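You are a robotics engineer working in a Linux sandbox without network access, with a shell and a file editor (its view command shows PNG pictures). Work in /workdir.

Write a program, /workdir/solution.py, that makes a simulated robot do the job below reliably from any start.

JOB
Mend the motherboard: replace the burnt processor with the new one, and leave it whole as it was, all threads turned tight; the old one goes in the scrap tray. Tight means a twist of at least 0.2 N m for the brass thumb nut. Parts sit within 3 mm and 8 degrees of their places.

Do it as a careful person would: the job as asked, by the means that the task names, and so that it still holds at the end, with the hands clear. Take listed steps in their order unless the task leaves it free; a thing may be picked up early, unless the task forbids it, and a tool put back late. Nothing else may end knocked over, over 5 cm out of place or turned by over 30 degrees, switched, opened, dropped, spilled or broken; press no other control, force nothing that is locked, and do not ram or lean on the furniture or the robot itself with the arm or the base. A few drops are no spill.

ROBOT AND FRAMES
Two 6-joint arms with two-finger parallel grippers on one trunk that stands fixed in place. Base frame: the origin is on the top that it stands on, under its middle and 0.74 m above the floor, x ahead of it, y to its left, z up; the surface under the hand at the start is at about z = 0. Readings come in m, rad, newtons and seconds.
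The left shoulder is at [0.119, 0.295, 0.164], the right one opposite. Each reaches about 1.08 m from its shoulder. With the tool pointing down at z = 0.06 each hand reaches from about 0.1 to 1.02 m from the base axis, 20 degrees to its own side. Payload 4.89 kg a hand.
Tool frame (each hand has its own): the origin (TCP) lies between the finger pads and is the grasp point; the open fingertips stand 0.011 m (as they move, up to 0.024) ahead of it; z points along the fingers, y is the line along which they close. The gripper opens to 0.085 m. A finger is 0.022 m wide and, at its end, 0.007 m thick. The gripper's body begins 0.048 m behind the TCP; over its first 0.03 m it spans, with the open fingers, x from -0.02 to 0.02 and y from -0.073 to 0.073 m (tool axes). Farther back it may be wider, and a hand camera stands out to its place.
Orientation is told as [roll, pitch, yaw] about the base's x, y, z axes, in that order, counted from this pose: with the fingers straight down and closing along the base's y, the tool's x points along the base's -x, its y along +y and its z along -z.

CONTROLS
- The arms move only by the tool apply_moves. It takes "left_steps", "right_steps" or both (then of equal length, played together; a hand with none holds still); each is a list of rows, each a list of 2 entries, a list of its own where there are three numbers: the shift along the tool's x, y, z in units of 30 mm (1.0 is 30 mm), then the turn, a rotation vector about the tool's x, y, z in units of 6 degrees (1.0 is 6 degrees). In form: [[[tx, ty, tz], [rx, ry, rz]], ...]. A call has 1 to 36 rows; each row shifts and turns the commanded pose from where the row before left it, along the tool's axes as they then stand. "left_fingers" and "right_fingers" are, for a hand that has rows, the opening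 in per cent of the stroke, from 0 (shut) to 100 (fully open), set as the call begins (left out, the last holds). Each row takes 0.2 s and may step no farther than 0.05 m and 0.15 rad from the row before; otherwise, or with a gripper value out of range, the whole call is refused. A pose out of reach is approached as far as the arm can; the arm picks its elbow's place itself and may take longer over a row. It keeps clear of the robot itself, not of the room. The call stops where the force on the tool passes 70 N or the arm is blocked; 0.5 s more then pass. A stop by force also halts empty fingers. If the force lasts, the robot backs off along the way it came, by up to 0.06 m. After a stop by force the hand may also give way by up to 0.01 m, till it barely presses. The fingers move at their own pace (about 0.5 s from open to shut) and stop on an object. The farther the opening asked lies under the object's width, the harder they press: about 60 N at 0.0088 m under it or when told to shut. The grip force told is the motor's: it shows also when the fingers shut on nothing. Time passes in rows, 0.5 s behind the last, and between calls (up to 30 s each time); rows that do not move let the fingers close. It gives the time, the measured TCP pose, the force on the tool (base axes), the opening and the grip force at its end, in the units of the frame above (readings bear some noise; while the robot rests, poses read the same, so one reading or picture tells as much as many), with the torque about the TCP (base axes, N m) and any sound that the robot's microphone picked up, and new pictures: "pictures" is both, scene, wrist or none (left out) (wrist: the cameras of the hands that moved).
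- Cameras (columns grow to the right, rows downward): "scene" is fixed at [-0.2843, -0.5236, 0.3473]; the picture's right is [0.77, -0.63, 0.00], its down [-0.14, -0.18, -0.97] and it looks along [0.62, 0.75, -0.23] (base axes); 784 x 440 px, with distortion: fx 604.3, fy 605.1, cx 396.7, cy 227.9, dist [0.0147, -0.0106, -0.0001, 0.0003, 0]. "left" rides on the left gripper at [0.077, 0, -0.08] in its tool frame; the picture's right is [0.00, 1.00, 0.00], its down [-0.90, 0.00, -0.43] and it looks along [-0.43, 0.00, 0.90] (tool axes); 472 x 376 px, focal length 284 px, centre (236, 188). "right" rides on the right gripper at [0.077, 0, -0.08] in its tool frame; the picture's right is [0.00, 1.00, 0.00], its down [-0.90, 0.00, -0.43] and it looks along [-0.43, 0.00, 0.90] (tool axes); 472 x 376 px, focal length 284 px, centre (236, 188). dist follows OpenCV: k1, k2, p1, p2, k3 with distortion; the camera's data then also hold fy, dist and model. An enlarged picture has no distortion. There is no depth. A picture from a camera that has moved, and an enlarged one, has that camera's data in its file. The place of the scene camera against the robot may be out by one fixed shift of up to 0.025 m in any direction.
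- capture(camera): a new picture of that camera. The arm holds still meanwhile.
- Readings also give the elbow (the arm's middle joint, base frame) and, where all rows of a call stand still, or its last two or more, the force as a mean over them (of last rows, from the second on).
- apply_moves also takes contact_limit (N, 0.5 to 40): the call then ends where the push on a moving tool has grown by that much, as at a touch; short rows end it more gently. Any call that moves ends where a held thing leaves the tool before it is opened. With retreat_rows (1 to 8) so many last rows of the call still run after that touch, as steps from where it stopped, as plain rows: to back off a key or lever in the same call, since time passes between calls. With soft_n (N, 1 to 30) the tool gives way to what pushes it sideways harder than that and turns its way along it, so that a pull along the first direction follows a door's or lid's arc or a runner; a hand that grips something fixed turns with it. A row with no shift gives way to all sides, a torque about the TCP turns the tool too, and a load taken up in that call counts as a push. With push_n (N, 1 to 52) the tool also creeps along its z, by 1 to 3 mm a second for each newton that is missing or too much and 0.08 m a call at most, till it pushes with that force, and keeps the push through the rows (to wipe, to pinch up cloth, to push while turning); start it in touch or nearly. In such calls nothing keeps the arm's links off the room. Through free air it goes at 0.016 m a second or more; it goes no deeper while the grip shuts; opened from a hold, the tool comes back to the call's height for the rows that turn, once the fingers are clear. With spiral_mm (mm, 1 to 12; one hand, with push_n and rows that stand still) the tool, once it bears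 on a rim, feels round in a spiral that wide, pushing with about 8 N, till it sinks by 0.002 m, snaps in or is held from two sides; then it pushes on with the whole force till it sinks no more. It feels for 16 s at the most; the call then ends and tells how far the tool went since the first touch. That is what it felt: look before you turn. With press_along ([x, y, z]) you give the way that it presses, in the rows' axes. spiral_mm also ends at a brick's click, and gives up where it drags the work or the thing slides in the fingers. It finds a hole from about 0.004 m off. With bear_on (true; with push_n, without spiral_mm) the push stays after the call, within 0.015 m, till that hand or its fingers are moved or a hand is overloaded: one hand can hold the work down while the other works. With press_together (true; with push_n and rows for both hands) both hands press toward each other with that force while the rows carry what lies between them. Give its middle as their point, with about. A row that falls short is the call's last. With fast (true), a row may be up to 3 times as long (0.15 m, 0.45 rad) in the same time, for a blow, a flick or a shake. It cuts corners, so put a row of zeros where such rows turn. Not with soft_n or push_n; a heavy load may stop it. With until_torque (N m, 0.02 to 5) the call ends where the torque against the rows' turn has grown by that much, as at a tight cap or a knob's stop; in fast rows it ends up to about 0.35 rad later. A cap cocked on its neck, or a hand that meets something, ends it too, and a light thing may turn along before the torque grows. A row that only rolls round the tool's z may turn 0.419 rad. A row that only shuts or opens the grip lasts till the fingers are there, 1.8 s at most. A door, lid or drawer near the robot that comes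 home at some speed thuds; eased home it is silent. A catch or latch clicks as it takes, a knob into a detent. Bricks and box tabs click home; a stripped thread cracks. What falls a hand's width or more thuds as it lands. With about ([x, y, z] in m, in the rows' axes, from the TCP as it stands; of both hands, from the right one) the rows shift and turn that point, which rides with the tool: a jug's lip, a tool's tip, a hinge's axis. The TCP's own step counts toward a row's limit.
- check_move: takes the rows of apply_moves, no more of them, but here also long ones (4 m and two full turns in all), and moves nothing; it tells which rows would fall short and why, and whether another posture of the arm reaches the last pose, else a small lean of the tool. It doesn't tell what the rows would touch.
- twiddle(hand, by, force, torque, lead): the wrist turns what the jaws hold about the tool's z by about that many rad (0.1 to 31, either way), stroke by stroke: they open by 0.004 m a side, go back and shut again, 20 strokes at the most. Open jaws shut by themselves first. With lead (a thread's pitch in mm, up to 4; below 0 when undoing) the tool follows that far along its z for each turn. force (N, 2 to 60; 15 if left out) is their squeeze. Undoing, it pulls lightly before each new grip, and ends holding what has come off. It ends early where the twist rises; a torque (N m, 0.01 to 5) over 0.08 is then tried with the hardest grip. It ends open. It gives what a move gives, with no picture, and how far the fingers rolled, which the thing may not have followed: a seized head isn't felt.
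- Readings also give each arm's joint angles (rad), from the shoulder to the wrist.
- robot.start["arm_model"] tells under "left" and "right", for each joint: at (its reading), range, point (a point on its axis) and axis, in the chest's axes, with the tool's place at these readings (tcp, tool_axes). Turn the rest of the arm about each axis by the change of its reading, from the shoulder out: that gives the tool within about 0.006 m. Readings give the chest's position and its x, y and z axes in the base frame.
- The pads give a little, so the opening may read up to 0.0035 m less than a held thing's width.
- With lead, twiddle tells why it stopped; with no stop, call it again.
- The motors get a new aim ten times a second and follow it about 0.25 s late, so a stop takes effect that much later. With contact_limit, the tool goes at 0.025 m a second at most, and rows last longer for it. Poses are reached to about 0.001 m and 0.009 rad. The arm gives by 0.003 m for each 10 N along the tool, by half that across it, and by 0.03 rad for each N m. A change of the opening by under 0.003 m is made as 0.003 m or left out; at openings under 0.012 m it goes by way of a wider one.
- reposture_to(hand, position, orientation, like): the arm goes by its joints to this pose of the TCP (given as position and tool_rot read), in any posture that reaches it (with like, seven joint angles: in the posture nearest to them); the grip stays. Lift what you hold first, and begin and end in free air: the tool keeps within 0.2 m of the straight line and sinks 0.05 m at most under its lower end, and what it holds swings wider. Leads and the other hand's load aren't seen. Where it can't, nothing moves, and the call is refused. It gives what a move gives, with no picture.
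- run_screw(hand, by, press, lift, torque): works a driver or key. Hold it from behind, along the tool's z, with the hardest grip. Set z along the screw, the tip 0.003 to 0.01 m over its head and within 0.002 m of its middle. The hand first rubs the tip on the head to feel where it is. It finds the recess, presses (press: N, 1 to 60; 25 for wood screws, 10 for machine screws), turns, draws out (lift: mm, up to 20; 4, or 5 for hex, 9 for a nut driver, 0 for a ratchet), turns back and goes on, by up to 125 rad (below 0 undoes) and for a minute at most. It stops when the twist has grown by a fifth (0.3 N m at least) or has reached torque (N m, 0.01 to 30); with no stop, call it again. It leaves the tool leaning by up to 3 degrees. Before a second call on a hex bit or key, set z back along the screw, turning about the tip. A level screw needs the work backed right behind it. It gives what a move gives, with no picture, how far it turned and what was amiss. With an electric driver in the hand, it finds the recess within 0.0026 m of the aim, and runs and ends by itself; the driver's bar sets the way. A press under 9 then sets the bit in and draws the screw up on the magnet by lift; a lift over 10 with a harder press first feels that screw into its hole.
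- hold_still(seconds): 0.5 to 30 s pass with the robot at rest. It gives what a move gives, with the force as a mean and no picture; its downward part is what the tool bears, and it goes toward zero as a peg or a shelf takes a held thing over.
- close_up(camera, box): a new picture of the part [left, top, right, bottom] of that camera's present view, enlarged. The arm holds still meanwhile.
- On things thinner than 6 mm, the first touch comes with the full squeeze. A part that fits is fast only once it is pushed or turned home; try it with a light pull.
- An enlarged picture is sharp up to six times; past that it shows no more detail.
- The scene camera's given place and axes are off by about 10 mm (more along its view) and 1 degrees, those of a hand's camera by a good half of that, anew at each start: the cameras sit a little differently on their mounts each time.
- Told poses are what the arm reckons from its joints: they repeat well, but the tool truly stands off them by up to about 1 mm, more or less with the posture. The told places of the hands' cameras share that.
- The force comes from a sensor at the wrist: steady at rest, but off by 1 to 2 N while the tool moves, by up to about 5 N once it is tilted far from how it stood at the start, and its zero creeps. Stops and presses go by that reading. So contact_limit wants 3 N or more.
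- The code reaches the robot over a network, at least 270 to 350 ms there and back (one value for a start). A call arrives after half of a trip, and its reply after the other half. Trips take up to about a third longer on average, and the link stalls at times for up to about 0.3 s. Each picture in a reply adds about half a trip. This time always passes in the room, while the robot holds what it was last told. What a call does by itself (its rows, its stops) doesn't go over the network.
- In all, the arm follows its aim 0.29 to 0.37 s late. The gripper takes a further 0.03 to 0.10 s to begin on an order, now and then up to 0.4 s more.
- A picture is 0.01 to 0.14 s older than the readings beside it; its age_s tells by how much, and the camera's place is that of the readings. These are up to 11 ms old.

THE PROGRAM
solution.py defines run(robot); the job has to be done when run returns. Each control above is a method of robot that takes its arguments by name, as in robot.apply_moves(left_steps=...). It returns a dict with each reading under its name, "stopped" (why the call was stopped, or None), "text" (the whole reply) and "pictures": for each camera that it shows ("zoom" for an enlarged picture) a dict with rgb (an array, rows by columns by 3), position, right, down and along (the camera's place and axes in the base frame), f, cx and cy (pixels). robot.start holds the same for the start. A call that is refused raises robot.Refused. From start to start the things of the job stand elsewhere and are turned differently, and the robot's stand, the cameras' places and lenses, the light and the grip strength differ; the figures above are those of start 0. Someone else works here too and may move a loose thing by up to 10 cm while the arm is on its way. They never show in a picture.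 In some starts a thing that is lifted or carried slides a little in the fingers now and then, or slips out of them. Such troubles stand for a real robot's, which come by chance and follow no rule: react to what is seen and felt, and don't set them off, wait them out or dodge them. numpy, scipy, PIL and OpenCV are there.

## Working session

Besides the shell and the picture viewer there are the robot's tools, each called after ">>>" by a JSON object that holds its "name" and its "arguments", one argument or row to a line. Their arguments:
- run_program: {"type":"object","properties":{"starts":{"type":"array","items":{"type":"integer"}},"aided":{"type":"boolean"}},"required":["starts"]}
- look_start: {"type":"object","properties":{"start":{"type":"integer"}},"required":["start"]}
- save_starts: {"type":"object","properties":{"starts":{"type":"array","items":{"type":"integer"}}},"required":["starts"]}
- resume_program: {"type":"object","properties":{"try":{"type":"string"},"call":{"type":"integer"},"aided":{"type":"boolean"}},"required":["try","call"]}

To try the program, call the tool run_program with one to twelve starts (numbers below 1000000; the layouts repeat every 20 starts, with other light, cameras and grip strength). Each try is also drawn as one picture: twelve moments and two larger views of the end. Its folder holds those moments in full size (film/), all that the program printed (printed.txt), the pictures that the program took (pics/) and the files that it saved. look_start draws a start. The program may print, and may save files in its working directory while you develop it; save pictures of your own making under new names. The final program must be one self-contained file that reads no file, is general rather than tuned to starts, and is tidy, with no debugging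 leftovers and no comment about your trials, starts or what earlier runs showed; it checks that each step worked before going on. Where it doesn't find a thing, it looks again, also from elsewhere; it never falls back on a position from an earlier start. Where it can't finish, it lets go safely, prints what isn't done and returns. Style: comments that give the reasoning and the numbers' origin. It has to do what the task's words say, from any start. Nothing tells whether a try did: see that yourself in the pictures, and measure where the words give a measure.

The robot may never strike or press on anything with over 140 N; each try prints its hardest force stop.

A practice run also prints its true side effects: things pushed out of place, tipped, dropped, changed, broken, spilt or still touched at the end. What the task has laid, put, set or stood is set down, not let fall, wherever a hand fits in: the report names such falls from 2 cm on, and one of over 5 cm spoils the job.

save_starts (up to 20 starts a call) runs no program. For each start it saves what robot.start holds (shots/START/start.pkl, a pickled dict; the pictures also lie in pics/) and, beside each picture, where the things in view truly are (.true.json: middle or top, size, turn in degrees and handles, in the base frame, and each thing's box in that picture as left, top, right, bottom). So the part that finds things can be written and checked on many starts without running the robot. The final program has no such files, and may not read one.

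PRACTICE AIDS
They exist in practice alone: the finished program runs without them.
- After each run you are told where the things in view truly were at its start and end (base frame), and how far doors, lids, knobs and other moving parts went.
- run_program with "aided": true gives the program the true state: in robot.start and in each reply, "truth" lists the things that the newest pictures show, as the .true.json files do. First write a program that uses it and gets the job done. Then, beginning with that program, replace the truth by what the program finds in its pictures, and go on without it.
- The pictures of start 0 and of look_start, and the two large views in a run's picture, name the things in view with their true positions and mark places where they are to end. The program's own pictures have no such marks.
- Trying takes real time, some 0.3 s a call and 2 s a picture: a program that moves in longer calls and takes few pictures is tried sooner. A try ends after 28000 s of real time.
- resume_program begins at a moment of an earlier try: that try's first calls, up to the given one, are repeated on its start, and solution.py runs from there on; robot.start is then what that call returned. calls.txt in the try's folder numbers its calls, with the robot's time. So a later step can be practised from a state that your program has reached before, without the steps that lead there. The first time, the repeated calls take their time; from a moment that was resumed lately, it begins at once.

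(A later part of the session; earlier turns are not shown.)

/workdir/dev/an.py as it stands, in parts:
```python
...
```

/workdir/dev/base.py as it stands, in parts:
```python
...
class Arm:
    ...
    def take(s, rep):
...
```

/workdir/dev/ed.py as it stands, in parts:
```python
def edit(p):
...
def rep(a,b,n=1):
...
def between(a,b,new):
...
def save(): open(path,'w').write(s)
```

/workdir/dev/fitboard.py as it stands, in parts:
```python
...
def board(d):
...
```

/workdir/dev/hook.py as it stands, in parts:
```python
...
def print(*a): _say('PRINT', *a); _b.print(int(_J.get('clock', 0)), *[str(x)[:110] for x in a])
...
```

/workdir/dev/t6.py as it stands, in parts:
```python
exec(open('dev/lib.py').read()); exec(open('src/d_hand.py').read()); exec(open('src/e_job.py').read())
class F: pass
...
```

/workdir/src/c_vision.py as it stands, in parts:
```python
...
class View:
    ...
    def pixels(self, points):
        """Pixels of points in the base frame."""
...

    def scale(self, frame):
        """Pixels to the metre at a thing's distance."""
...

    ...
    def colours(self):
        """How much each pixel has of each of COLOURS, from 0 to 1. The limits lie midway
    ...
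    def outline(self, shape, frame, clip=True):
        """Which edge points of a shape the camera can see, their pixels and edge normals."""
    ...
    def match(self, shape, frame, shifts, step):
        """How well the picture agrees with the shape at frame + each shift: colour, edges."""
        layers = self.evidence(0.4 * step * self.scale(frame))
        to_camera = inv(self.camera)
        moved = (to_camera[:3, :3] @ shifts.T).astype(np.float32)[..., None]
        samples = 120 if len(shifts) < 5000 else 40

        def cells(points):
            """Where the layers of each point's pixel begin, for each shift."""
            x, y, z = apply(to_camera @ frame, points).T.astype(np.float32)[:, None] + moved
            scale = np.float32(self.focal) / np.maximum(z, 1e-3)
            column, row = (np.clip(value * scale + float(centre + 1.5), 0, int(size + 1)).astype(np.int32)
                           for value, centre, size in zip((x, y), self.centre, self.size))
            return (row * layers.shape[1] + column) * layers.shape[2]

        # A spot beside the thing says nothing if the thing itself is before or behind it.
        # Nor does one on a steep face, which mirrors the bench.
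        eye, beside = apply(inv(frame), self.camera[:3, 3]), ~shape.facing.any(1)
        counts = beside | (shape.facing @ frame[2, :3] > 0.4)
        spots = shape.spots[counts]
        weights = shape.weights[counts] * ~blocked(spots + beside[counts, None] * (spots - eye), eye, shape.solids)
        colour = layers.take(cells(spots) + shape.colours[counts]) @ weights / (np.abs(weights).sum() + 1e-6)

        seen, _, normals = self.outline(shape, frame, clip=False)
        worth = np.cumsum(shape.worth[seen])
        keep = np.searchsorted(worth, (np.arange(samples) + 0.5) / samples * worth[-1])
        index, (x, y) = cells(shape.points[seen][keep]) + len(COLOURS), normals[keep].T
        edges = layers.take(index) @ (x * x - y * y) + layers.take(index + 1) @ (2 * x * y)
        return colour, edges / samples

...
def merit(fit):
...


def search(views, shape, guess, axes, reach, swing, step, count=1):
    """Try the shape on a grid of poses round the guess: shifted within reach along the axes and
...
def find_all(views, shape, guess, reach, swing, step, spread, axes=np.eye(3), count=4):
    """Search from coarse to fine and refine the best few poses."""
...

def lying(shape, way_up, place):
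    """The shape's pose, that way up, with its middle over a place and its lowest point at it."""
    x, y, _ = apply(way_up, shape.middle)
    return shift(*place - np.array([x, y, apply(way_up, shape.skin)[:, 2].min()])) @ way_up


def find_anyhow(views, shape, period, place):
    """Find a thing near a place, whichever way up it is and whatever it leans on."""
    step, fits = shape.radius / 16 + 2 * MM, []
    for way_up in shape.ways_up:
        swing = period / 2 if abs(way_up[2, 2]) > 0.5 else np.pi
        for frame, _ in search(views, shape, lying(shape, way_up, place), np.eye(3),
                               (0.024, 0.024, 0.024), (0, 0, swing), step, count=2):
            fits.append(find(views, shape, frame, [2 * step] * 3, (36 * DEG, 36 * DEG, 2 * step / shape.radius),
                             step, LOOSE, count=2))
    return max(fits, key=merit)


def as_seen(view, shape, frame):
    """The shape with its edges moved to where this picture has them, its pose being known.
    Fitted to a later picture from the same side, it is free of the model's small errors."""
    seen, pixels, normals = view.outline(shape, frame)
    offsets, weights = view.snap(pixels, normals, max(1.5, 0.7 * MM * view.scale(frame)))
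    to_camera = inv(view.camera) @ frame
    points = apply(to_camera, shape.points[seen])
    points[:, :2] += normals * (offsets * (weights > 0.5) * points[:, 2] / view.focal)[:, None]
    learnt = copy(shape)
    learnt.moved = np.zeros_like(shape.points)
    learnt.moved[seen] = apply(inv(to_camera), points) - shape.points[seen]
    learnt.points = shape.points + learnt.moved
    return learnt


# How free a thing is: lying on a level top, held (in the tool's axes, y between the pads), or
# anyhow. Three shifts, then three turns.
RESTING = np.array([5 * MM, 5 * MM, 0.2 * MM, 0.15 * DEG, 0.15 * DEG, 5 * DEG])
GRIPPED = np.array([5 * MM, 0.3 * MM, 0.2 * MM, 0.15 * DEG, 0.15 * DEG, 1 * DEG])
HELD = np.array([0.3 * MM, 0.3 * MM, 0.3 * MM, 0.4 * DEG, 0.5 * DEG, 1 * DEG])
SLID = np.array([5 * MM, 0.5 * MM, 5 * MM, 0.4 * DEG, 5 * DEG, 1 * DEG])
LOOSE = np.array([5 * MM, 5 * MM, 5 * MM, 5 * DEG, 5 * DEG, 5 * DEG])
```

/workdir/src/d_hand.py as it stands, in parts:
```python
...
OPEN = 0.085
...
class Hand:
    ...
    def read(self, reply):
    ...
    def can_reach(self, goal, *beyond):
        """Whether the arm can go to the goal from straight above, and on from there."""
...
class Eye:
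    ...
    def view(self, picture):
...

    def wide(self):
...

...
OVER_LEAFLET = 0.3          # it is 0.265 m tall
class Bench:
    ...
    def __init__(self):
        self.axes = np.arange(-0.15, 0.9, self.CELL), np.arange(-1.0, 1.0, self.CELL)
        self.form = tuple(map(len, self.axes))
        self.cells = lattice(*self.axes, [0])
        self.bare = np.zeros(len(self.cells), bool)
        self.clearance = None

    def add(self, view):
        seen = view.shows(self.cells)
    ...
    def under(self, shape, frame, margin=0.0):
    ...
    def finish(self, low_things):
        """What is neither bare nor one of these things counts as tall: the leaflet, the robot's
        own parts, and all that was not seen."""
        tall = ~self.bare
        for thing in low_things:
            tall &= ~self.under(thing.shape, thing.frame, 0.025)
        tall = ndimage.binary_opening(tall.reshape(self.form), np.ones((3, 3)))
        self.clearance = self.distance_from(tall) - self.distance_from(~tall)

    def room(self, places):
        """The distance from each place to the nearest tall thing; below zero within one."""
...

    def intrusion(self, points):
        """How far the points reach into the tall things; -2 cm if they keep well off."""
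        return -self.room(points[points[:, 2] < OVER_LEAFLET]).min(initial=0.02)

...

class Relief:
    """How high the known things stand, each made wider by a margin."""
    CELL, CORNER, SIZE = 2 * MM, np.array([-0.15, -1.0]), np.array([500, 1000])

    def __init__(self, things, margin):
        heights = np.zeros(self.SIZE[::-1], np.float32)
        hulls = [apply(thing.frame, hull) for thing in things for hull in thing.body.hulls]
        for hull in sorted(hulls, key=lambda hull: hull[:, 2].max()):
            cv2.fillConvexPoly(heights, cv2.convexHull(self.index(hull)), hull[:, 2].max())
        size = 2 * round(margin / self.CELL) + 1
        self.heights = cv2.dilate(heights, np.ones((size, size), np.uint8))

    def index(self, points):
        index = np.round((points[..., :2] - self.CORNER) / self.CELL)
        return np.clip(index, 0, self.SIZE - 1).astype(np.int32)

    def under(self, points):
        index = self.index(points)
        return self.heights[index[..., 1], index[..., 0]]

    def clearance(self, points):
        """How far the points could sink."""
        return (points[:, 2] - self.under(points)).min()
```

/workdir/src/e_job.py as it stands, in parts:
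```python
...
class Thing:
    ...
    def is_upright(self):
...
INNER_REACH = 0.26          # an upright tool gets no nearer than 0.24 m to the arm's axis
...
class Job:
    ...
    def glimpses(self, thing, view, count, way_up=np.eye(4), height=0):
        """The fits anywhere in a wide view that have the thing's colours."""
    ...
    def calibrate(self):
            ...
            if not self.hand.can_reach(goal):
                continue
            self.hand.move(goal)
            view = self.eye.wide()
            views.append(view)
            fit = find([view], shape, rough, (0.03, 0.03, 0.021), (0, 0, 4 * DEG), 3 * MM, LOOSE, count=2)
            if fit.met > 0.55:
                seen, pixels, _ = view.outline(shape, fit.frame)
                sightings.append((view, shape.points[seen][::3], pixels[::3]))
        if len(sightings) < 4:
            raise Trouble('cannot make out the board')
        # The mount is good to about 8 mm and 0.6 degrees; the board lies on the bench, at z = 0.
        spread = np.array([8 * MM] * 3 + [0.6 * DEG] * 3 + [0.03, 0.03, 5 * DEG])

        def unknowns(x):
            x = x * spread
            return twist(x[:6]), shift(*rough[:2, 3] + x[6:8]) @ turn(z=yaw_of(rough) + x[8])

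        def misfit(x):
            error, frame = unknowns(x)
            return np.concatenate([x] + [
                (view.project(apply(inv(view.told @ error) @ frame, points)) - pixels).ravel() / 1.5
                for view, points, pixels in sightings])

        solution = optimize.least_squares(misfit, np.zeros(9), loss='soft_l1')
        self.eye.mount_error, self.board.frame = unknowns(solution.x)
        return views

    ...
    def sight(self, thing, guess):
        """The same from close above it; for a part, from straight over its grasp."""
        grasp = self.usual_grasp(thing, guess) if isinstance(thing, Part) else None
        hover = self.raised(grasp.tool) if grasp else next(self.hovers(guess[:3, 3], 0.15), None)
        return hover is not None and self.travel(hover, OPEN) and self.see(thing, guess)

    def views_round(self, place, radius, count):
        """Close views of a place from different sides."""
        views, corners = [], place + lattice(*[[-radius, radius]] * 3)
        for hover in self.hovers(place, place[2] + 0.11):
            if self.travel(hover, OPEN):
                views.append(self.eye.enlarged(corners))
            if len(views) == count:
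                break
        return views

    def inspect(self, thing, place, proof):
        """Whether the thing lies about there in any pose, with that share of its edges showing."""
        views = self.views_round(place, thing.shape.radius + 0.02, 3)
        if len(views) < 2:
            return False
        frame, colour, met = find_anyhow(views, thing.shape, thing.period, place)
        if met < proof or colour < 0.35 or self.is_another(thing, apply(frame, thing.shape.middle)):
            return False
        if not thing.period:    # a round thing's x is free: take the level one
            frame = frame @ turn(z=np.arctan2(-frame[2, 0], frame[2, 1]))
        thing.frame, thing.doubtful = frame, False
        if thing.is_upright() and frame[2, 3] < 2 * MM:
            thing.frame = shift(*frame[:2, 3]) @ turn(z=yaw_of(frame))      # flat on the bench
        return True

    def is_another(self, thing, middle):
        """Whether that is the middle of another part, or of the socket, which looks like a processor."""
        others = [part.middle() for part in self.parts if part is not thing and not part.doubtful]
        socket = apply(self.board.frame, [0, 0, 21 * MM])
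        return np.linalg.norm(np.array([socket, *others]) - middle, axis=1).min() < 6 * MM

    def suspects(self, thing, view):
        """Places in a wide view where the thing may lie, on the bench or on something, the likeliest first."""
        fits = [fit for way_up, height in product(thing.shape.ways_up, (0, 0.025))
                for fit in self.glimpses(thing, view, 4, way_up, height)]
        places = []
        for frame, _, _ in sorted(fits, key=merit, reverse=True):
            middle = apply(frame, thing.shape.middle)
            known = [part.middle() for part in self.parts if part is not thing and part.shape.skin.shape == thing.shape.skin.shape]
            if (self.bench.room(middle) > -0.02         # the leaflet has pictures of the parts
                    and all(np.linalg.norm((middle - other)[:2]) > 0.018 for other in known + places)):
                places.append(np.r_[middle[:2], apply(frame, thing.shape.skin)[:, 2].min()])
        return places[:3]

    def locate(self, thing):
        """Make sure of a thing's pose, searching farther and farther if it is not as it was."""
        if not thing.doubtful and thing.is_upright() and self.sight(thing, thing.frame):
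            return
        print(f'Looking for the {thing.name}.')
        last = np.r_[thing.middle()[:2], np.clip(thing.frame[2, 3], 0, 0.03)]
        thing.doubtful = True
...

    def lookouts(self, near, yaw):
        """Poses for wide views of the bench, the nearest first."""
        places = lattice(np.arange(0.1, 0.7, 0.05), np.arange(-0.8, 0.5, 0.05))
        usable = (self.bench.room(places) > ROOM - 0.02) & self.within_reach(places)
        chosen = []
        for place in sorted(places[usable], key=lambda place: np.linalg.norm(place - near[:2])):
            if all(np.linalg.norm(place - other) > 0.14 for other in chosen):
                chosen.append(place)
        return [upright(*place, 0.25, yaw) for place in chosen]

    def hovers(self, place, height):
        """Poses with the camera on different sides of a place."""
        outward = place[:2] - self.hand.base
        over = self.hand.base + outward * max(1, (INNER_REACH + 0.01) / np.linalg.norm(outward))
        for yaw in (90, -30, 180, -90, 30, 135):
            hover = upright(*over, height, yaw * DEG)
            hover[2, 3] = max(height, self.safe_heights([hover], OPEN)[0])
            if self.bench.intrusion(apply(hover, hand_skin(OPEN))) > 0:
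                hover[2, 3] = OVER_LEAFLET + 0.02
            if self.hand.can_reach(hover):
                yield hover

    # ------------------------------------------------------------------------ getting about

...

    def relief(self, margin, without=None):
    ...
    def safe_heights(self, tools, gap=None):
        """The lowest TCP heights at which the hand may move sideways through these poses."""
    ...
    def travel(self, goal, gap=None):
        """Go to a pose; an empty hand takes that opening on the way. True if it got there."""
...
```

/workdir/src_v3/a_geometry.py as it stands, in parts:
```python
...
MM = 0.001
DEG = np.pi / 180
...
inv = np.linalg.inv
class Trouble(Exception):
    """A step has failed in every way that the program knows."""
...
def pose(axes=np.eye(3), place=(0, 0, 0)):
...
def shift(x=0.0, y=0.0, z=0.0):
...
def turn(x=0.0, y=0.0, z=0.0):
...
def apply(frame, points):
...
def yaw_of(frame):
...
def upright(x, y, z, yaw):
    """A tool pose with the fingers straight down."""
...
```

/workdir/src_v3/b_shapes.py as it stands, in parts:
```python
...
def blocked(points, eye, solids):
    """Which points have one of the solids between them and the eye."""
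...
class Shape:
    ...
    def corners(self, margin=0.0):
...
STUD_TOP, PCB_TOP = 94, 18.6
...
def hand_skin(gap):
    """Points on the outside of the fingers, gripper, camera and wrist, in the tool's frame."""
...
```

View /workdir/pics/m.png

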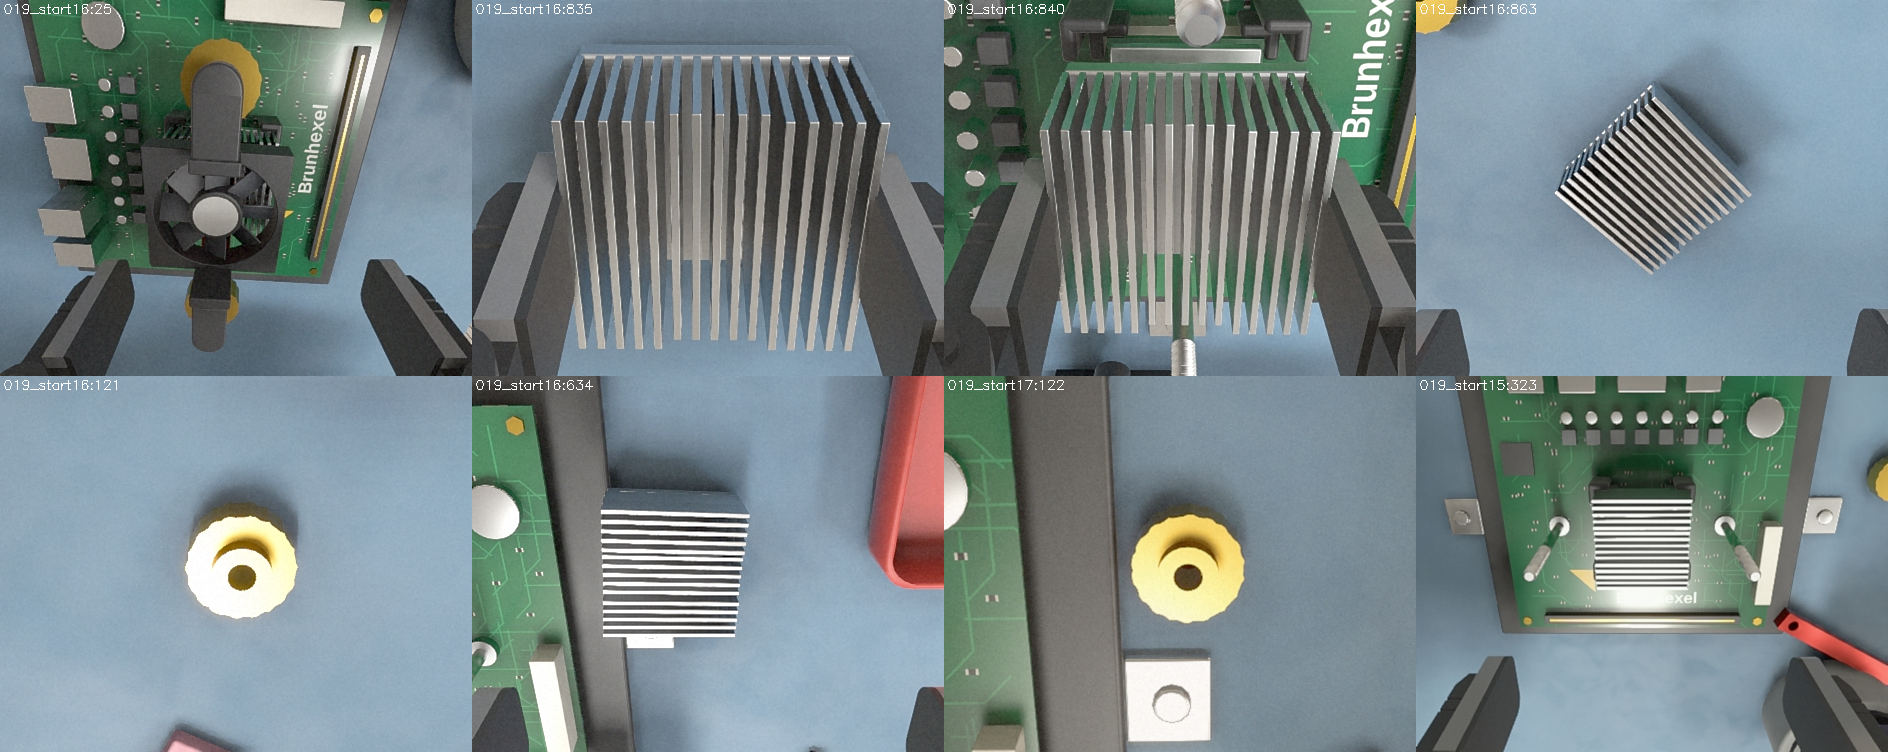

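```bash
cd /workdir && for f in runs/01[2-7]*/log.txt; do grep -E 'GRIP |has slipped|left the tool' $f | sed 's/  */ /g' | awk -v f=$(echo $f | cut -d/ -f2) '/GRIP/{g=$1; n=$3" "$4} /left the tool/{l=$0} /has slipped/{print f, "grip at", g, n, "slip at", $1, substr(l,1,90); l=""}'; done; echo; for f in runs/01[4-7]*/log.txt; do grep -c 'GRIP ' $f; done | paste -sd+ | bc; python3 dev/an.py 016 20 | grep HELD | cut -c1-110;  python3 dev/an.py 015 20 | grep HELD | cut -c1-110
```

```text
015_start2 grip at 333.7 second thumb slip at 339.5  339.5 #162 apply 9 [169.9 178.6 78.9] [-0.3 0.3 89.9] F [-0.2, 0.3, -0.1] Mz -0.03 gap 20
015_start3 grip at 685.4 first thumb slip at 691.8  691.8 #403 apply 11 [232.4 88.6 138.4] [ 0. -0.2 90.4] F [-0.6, -0.1, 0.3] Mz 0.01 gap 20
015_start5 grip at 447.4 burnt processor slip at 465.6  465.6 #272 apply 16 [ 279.3 -307.8 125.6] [ 0.1 5.6 47.3] F [0.3, 0.8, 0.1] Mz 0.03 gap 3
016_start0 grip at 463.8 burnt processor slip at 470.7  470.7 #256 apply 24 [193.9 61.5 121.9] [ 0. -0.1 60.9] F [0.0, 0.2, 0.6] Mz 0.0 gap 29.9 
016_start2 grip at 401.4 heat sink slip at 413.0  413.0 #219 apply 24 [187.2 158. 64.8] [ 0. 0.1 90.3] F [0.1, 0.5, 0.0] Mz -0.01 gap 40.6 
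016_start3 grip at 465.3 new processor slip at 521.5  521.5 #287 apply 36 [ 259.9 -200.4 51. ] [ 0.2 0.5 90.3] F [-0.1, -0.3, -0.6] Mz 0.0 gap 
017_start11 grip at 453.1 new processor slip at 455.7  455.7 #253 apply 4 [ 44.2 -142.9 51.3] [ -0.3 -0.2 118.3] F [0.2, -0.4, 0.1] Mz -0.02 gap
017_start11 grip at 499.5 new processor slip at 514.1  514.1 #284 apply 2 {'contact_limit': 8} [162.5 49.7 62.6] [-1.3 1.6 90.3] F [-1.0, -0.3, 
017_start12 grip at 384.4 heat sink slip at 392.8  392.8 #225 apply 36 [ 170.3 -179.6 71.2] [ 0. -0.2 90. ] F [-0.5, -0.2, -0.3] Mz 0.01 gap

 98.7 HELD fan change [-0. 0.6 -7.1][1.3 -0.1 -0.1] middle [380.4 -179.6 19.6][1.1 -0.1 -0. ] T [380 -180 20] 
 471.2 HELD new processor None T [165 50 63] y-90.0 t30
 481.8 HELD new processor change [0.1 16.1 14.1][19.8 -0.1 -1.1] middle [480.3 -274.5 27.9][19.8 -0.2 -1. ] T 
 560.8 HELD heat sink change [0.2 -0. -2.6][0. 0. 0.1] middle [165.6 50.9 44.9][0.1 -0. 0. ] T [165 51 45] y-9
 220.5 HELD first thumb nut change [0.1 4.3 -2.1][2.9 0.1 0. ] middle [269.9 104. 17.1][2.9 0.2 0. ] T [165 0 
 598.7 HELD new processor change [0.2 0.8 -1.8][3.7 -0.1 -0.1] middle [230.7 -190.6 41.3][3.3 2.6 94.2] T [230
 284.7 HELD first thumb nut None T [165 100 73] y-90.0 t0 [350 -211 23] y-125.0 t90
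 486.0 HELD burnt processor change [-0.2 1.6 -1.1][0.1 -0.1 -0.4] middle [252.8 -319.6 21.8][-9.3 9.2 -90.3] T
 605.1 HELD heat sink change [0.2 1. -4.5][1.4 -0. 0.1] middle [165.7 -49.4 58.2][1.5 0.1 0.1] T [165 -50 58] 
 899.4 HELD second thumb nut change [0.2 2.1 -1.9][2.2 -0.1 -0. ] middle [165.6 2.4 77.1][2.1 -0.1 -0.1] T [16
 481.1 HELD burnt processor change [-0.5 1.9 -1.3][-0.1 -0. -0.1] middle [328.7 -497.2 12.8][0. -0.2 -0.2] T [
 586.3 HELD heat sink None T [470 -380 26] y136.0 t180
 105.6 HELD new processor change [0.1 12.2 -14. ][-24.1 0.2 -0.2] middle [298.7 -56.1 33. ][-91.6 42.1 -36.2] 
 98.3 HELD fan change [0.1 0.4 -5.4][0.5 -0.1 -0.3] middle [380.8 -89.2 58.6][0.2 -0.1 0.6] T [381 -89 61] y-9
 212.5 HELD first thumb nut change [-0.3 1.3 -5.5][1.7 -0. -0. ] middle [490.4 -78.1 50.3][1.6 -0.1 0.2] T [16
 477.4 HELD burnt processor change [-0.1 2.2 -1.6][0.1 0. 0.2] middle [248.6 -121.3 55.5][-0.2 0. 90.7] T [250
 477.3 HELD burnt processor change [-0.4 1.3 -1.2][-0.2 -0.1 0.4] middle [251.3 -219.8 55.7][0.1 0.1 -89.7] T 
 671.7 HELD first thumb nut change [-0.4 0.5 -1.3][1.1 0.2 0. ] middle [164.9 0.8 77.9][1.2 0.1 -0.1] T [340 -
 531.7 HELD new processor change [0.2 1.6 0.7][5.8 0. -0.2] middle [165.5 51.4 28.8][5.9 0.2 -0.2] T [165 50 2bash: bc: command not found
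```

```bash
cd /workdir && python3 - <<'E'
exec(open('/workdir/dev/ed.py').read())
edit('src/c_vision.py')
between("        spots = shape.spots[counts]\n","        seen, _, normals = self.outline(shape, frame, clip=False)","""        spots = shape.spots[counts]
        hidden = blocked(spots + beside[counts, None] * (spots - eye), eye, shape.solids)
        weights = shape.weights[counts] * ~hidden
        weights[weights < 0] *= min(weights[weights > 0].sum(), 1)      # it takes the colour to be it
        colour = layers.take(cells(spots) + shape.colours[counts]) @ weights / (np.abs(weights).sum() + 1e-6)

""")
between("def lying(shape, way_up, place):","def as_seen(",'''def lying(shape, way_up, place):
    """The shape's pose, that way up, with its middle over a place and its lowest point at it."""
    x, y, _ = apply(way_up, shape.middle)
    return shift(*place - np.array([x, y, apply(way_up, shape.corners())[:, 2].min()])) @ way_up


def levelled(shape, frame):
    """The nearest pose in which the shape could stand on a level top."""
    down = min((frame[:3, :3] @ down for down, _ in shape.downs), key=lambda down: down[2])
    pivot = shift(*apply(frame, shape.middle))
    return pivot @ pose(Rotation.align_vectors([-Z], [down])[0].as_matrix()) @ inv(pivot) @ frame


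def find_anyhow(views, shape, period, place):
    """The fits near a place of a thing that may be any way up and may lean on something.
    Most things come to rest level, so such fits get a small bonus."""
    step, fits = shape.radius / 16 + 2 * MM, []
    for way_up in shape.ways_up:
        swing = period / 2 if abs(way_up[2, 2]) > 0.5 else np.pi
        for frame, _ in search(views, shape, lying(shape, way_up, place), np.eye(3),
                               (0.024, 0.024, 0.024), (0, 0, swing), step, count=2):
            near, turned = [2 * step] * 3, 2 * step / shape.radius
            fits += find_all(views, shape, frame, near, (36 * DEG, 36 * DEG, turned), step, LOOSE, count=2)
            fits += [fit._replace(met=fit.met + 0.04) for fit in
                     find_all(views, shape, frame, near, (0, 0, turned), step, LEVEL, count=2)]
    return fits


''')
between("def levelled(shape, frame):","def find_anyhow(","")
rep("""# How free a thing is: lying on a level top, held (in the tool's axes, y between the pads), or
# anyhow. Three shifts, then three turns.
""","""# How free a thing is, as three shifts and three turns. RESTING: on a top of known height. LEVEL: on
# any top. In the tool's axes (y between the pads), GRIPPED: still resting; HELD: as it was last
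# seen; SLID: anywhere between the pads. LOOSE: anyhow.
""")
rep("GRIPPED = np.array","LEVEL = np.array([5 * MM, 5 * MM, 5 * MM, 0.15 * DEG, 0.15 * DEG, 5 * DEG])\nGRIPPED = np.array")
save()

edit('src/d_hand.py')
rep("""        self.clearance = None

""","""        self.clearance = self.low = self.high = None

""")
rep("""        tall = ~self.bare
""","""        top = self.cells[ndimage.binary_opening(self.bare.reshape(self.form), np.ones((3, 3))).ravel()]
        self.low, self.high = top.min(0), top.max(0)
        tall = ~self.bare
""")
between("    def intrusion(self, points):","class Relief:",'''    def overhang(self, points):
        """How far the points reach over the bench's back or ends, where there are walls.
        A cable duct stands out from the back wall, from about 0.15 m up."""
        x, y, z = points.T
        return np.max([x + 0.05 * (z > 0.13) - self.high[0], y - self.high[1], self.low[1] - y])

    def intrusion(self, points):
        """How far the points reach into the tall things; -2 cm if they keep well off."""
        return max(-self.room(points[points[:, 2] < OVER_LEAFLET]).min(initial=0.02), self.overhang(points))

    def is_free(self, points):
        """Whether the points keep off the tall things, whose outline is wider than their tops."""
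        return (self.overhang(points) < self.CELL / 2
                and (points[:, 2] > np.minimum(-2.5 * self.room(points), OVER_LEAFLET) - 5 * MM).all())


''')
rep('''    """How high the known things stand, each made wider by a margin."""''','''    """How high the known things stand, each made wider by a margin (below zero: narrower)."""''')
rep("""        size = 2 * round(margin / self.CELL) + 1
        self.heights = cv2.dilate(heights, np.ones((size, size), np.uint8))
""","""        size = 2 * round(abs(margin) / self.CELL) + 1
        self.heights = (cv2.dilate if margin > 0 else cv2.erode)(heights, np.ones((size, size), np.uint8))
""")
save()

edit('src/e_job.py')
rep("""                sightings.append((view, shape.points[seen][::3], pixels[::3]))
""","""                sightings.append((view, shape.points[seen][::3], pixels[::3]))
                if len(sightings) == 1:
                    rough = shift(*fit.frame[:2, 3]) @ turn(z=yaw_of(fit.frame))
""")
rep("""        solution = optimize.least_squares(misfit, np.zeros(9), loss='soft_l1')
        self.eye.mount_error, self.board.frame = unknowns(solution.x)
""","""        solution = np.zeros(9)
        for loss in ('soft_l1', 'cauchy'):      # the second all but ignores a view that was misread
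            solution = optimize.least_squares(misfit, solution, loss=loss).x
        self.eye.mount_error, self.board.frame = unknowns(solution)
""")
between("    def inspect(self, thing, place, proof):","    def lookouts(",'''    def inspect(self, thing, place, proof):
        """Whether the thing lies about there in any pose, with a fit of that merit."""
        views = self.views_round(place, thing.shape.radius + 0.02, 3)
        if len(views) < 2:
            return False
        fits = sorted(find_anyhow(views, thing.shape, thing.period, place), key=merit, reverse=True)
        frame = next((fit.frame for fit in fits if merit(fit) > proof and fit.colour > 0.3
                      and self.may_lie(thing, fit.frame)), None)
        if frame is None:
            return False
        if not thing.period:    # a round thing's x is free: take the level one
            frame = frame @ turn(z=np.arctan2(-frame[2, 0], frame[2, 1]))
        thing.frame, thing.doubtful = frame, False
        if thing.is_upright() and frame[2, 3] < 2 * MM:
            thing.frame = shift(*frame[:2, 3]) @ turn(z=yaw_of(frame))      # flat on the bench
        return True

    def may_lie(self, thing, frame):
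        """Whether the thing would be borne by something there, without being sunk into the bench or
        board, or taken for another part or for the socket, which looks like a processor."""
        outside = apply(frame, thing.shape.skin)
        floor = np.minimum(self.relief(-4 * MM, thing).under(outside), PCB_TOP * MM)
        others = [part.middle() for part in self.parts if part is not thing and not part.doubtful]
        others.append(apply(self.board.frame, [0, 0, 21 * MM]))
        return ((outside[:, 2] - floor).min() > -2.5 * MM
                and self.relief(6 * MM, thing).clearance(outside) < 5 * MM
                and np.linalg.norm(others - apply(frame, thing.shape.middle), axis=1).min() > 6 * MM)

    def suspects(self, thing, view):
        """Places in a wide view where the thing may lie, on the bench or on something,
        the likeliest first."""
        shape, places = thing.shape, []
        fits = [fit for way_up, height in product(shape.ways_up, (0, 0.025))
                for fit in self.glimpses(thing, view, 4, way_up, height)]
        known = [view.pixels(part.middle()) for part in self.parts      # its twin, if it has one
                 if part is not thing and part.shape.radius == shape.radius]
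        for frame, _, _ in sorted(fits, key=merit, reverse=True):
            middle = apply(frame, shape.middle)
            pixel = view.pixels(middle)
            if (self.bench.room(middle) > -0.02         # the leaflet has pictures of the parts
                    and all(np.linalg.norm(pixel - other) > 0.014 * view.scale(frame) for other in known)):
                known.append(pixel)
                places.append(np.r_[middle[:2], apply(frame, shape.corners())[:, 2].min()])
        return places[:3]

    def locate(self, thing):
        """Make sure of a thing's pose, searching farther and farther if it is not as it was."""
        if not thing.doubtful and thing.is_upright() and self.sight(thing, thing.frame):
            return
        print(f'Looking for the {thing.name}.')
        last = np.r_[thing.middle()[:2], np.clip(thing.frame[2, 3], 0, 0.03)]
        thing.doubtful = True
        for yaw, proof in ((90, 0.95), (0, 0.8)):       # true fits come to 1.0 to 1.4, false ones to 0.75
            tried = []
            for lookout in self.lookouts(last, yaw * DEG):
                if not (self.hand.can_reach(lookout) and self.travel(lookout, OPEN)):
                    continue
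                for place in self.suspects(thing, self.eye.wide()) + [last]:
                    if all(np.linalg.norm((place - other)[:2]) > 0.018 for other in tried):
                        tried.append(place)
                        if self.inspect(thing, place, proof):
                            return
        raise Trouble(f'cannot find the {thing.name}')

''')
between("    def hovers(self, place, height):","    # ------------------------------------------------------------------------ getting about",'''    def hovers(self, place, height):
        """Poses that look at a place from different sides and from that height over it. Beside a tall
        thing the tool has to lean, or else to stay above it."""
        outward = place[:2] - self.hand.base
        over = self.hand.base + outward * max(1, (INNER_REACH + 0.01) / np.linalg.norm(outward))
        for (lean, least), yaw in product(((0, 0), (35, 0), (-25, 0), (0, OVER_LEAFLET + 0.02)),
                                          (90, -30, 180, -90, 30, 135)):
            hover = upright(*over, place[2], yaw * DEG) @ turn(y=lean * DEG) @ shift(z=-height)
            hover[2, 3] = max(hover[2, 3], least, self.safe_heights([hover], OPEN)[0])
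            if self.bench.intrusion(apply(hover, hand_skin(OPEN))) <= 0 and self.hand.can_reach(hover):
                yield hover

''')
rep("for hover in self.hovers(place, place[2] + 0.11):","for hover in self.hovers(place, 0.11):")
rep("next(self.hovers(guess[:3, 3], 0.15), None)","next(self.hovers(guess[:3, 3], 0.15), None)")
save()
E
grep -n "turn(y=lean" src/e_job.py; cat dev/t9.py
```

```text
163:            goal = rough @ upright(0, aside, height, yaw * DEG) @ turn(y=lean * DEG)
303:            hover = upright(*over, place[2], yaw * DEG) @ turn(y=lean * DEG) @ shift(z=-height)
398:            tool = (frame @ upright(0, 0, part.tips, yaw * DEG) @ turn(y=lean * DEG)
577:                base = pose(np.array([np.cross(across, down), across, down]).T, middle) @ turn(y=lean)
600:            tool = DOWN @ turn(y=lean)
641:            tool = upright(x, y, top, yaw * DEG) @ turn(y=lean * DEG) @ shift(z=-tip_lead(0))
exec(open('/workdir/dev/lib.py').read())
S=dict(sink=(sink_shape(),np.pi),fan=(fan_shape(),np.pi),nut=(nut_shape(),0),bar=(bar_shape(),np.pi),old=(processor_shape('brown','olive'),2*np.pi),new=(processor_shape('grey','green'),2*np.pi))
ims=[]
for name,r,ns,place in (('sink','016_start6',(280,283,286),(.478,-.37,0)),('sink','016_start6',(310,313,316),(.462,-.39,0.01)),('fan','016_start4',(78,83,88),(.21,.22,0)),('nut','016_start4',(165,162),(.35,-.2,0))):
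    vs=[pic(r,n) for n in ns]; t=time.process_time(); sh,per=S[name]
    f=find_anyhow(vs,sh,per,np.array(place)); print(name,six(f.frame),apply(f.frame,sh.middle),'tilt %.1f'%(tilt_of(f.frame)/DEG),'col %.2f met %.2f'%(f.colour,f.met),'t %.0f'%(time.process_time()-t))
    for v in vs: ims.append(cv2.resize(draw(v,[(sh,f.frame)]),(590,470),interpolation=cv2.INTER_AREA))
mont(ims,3)
```

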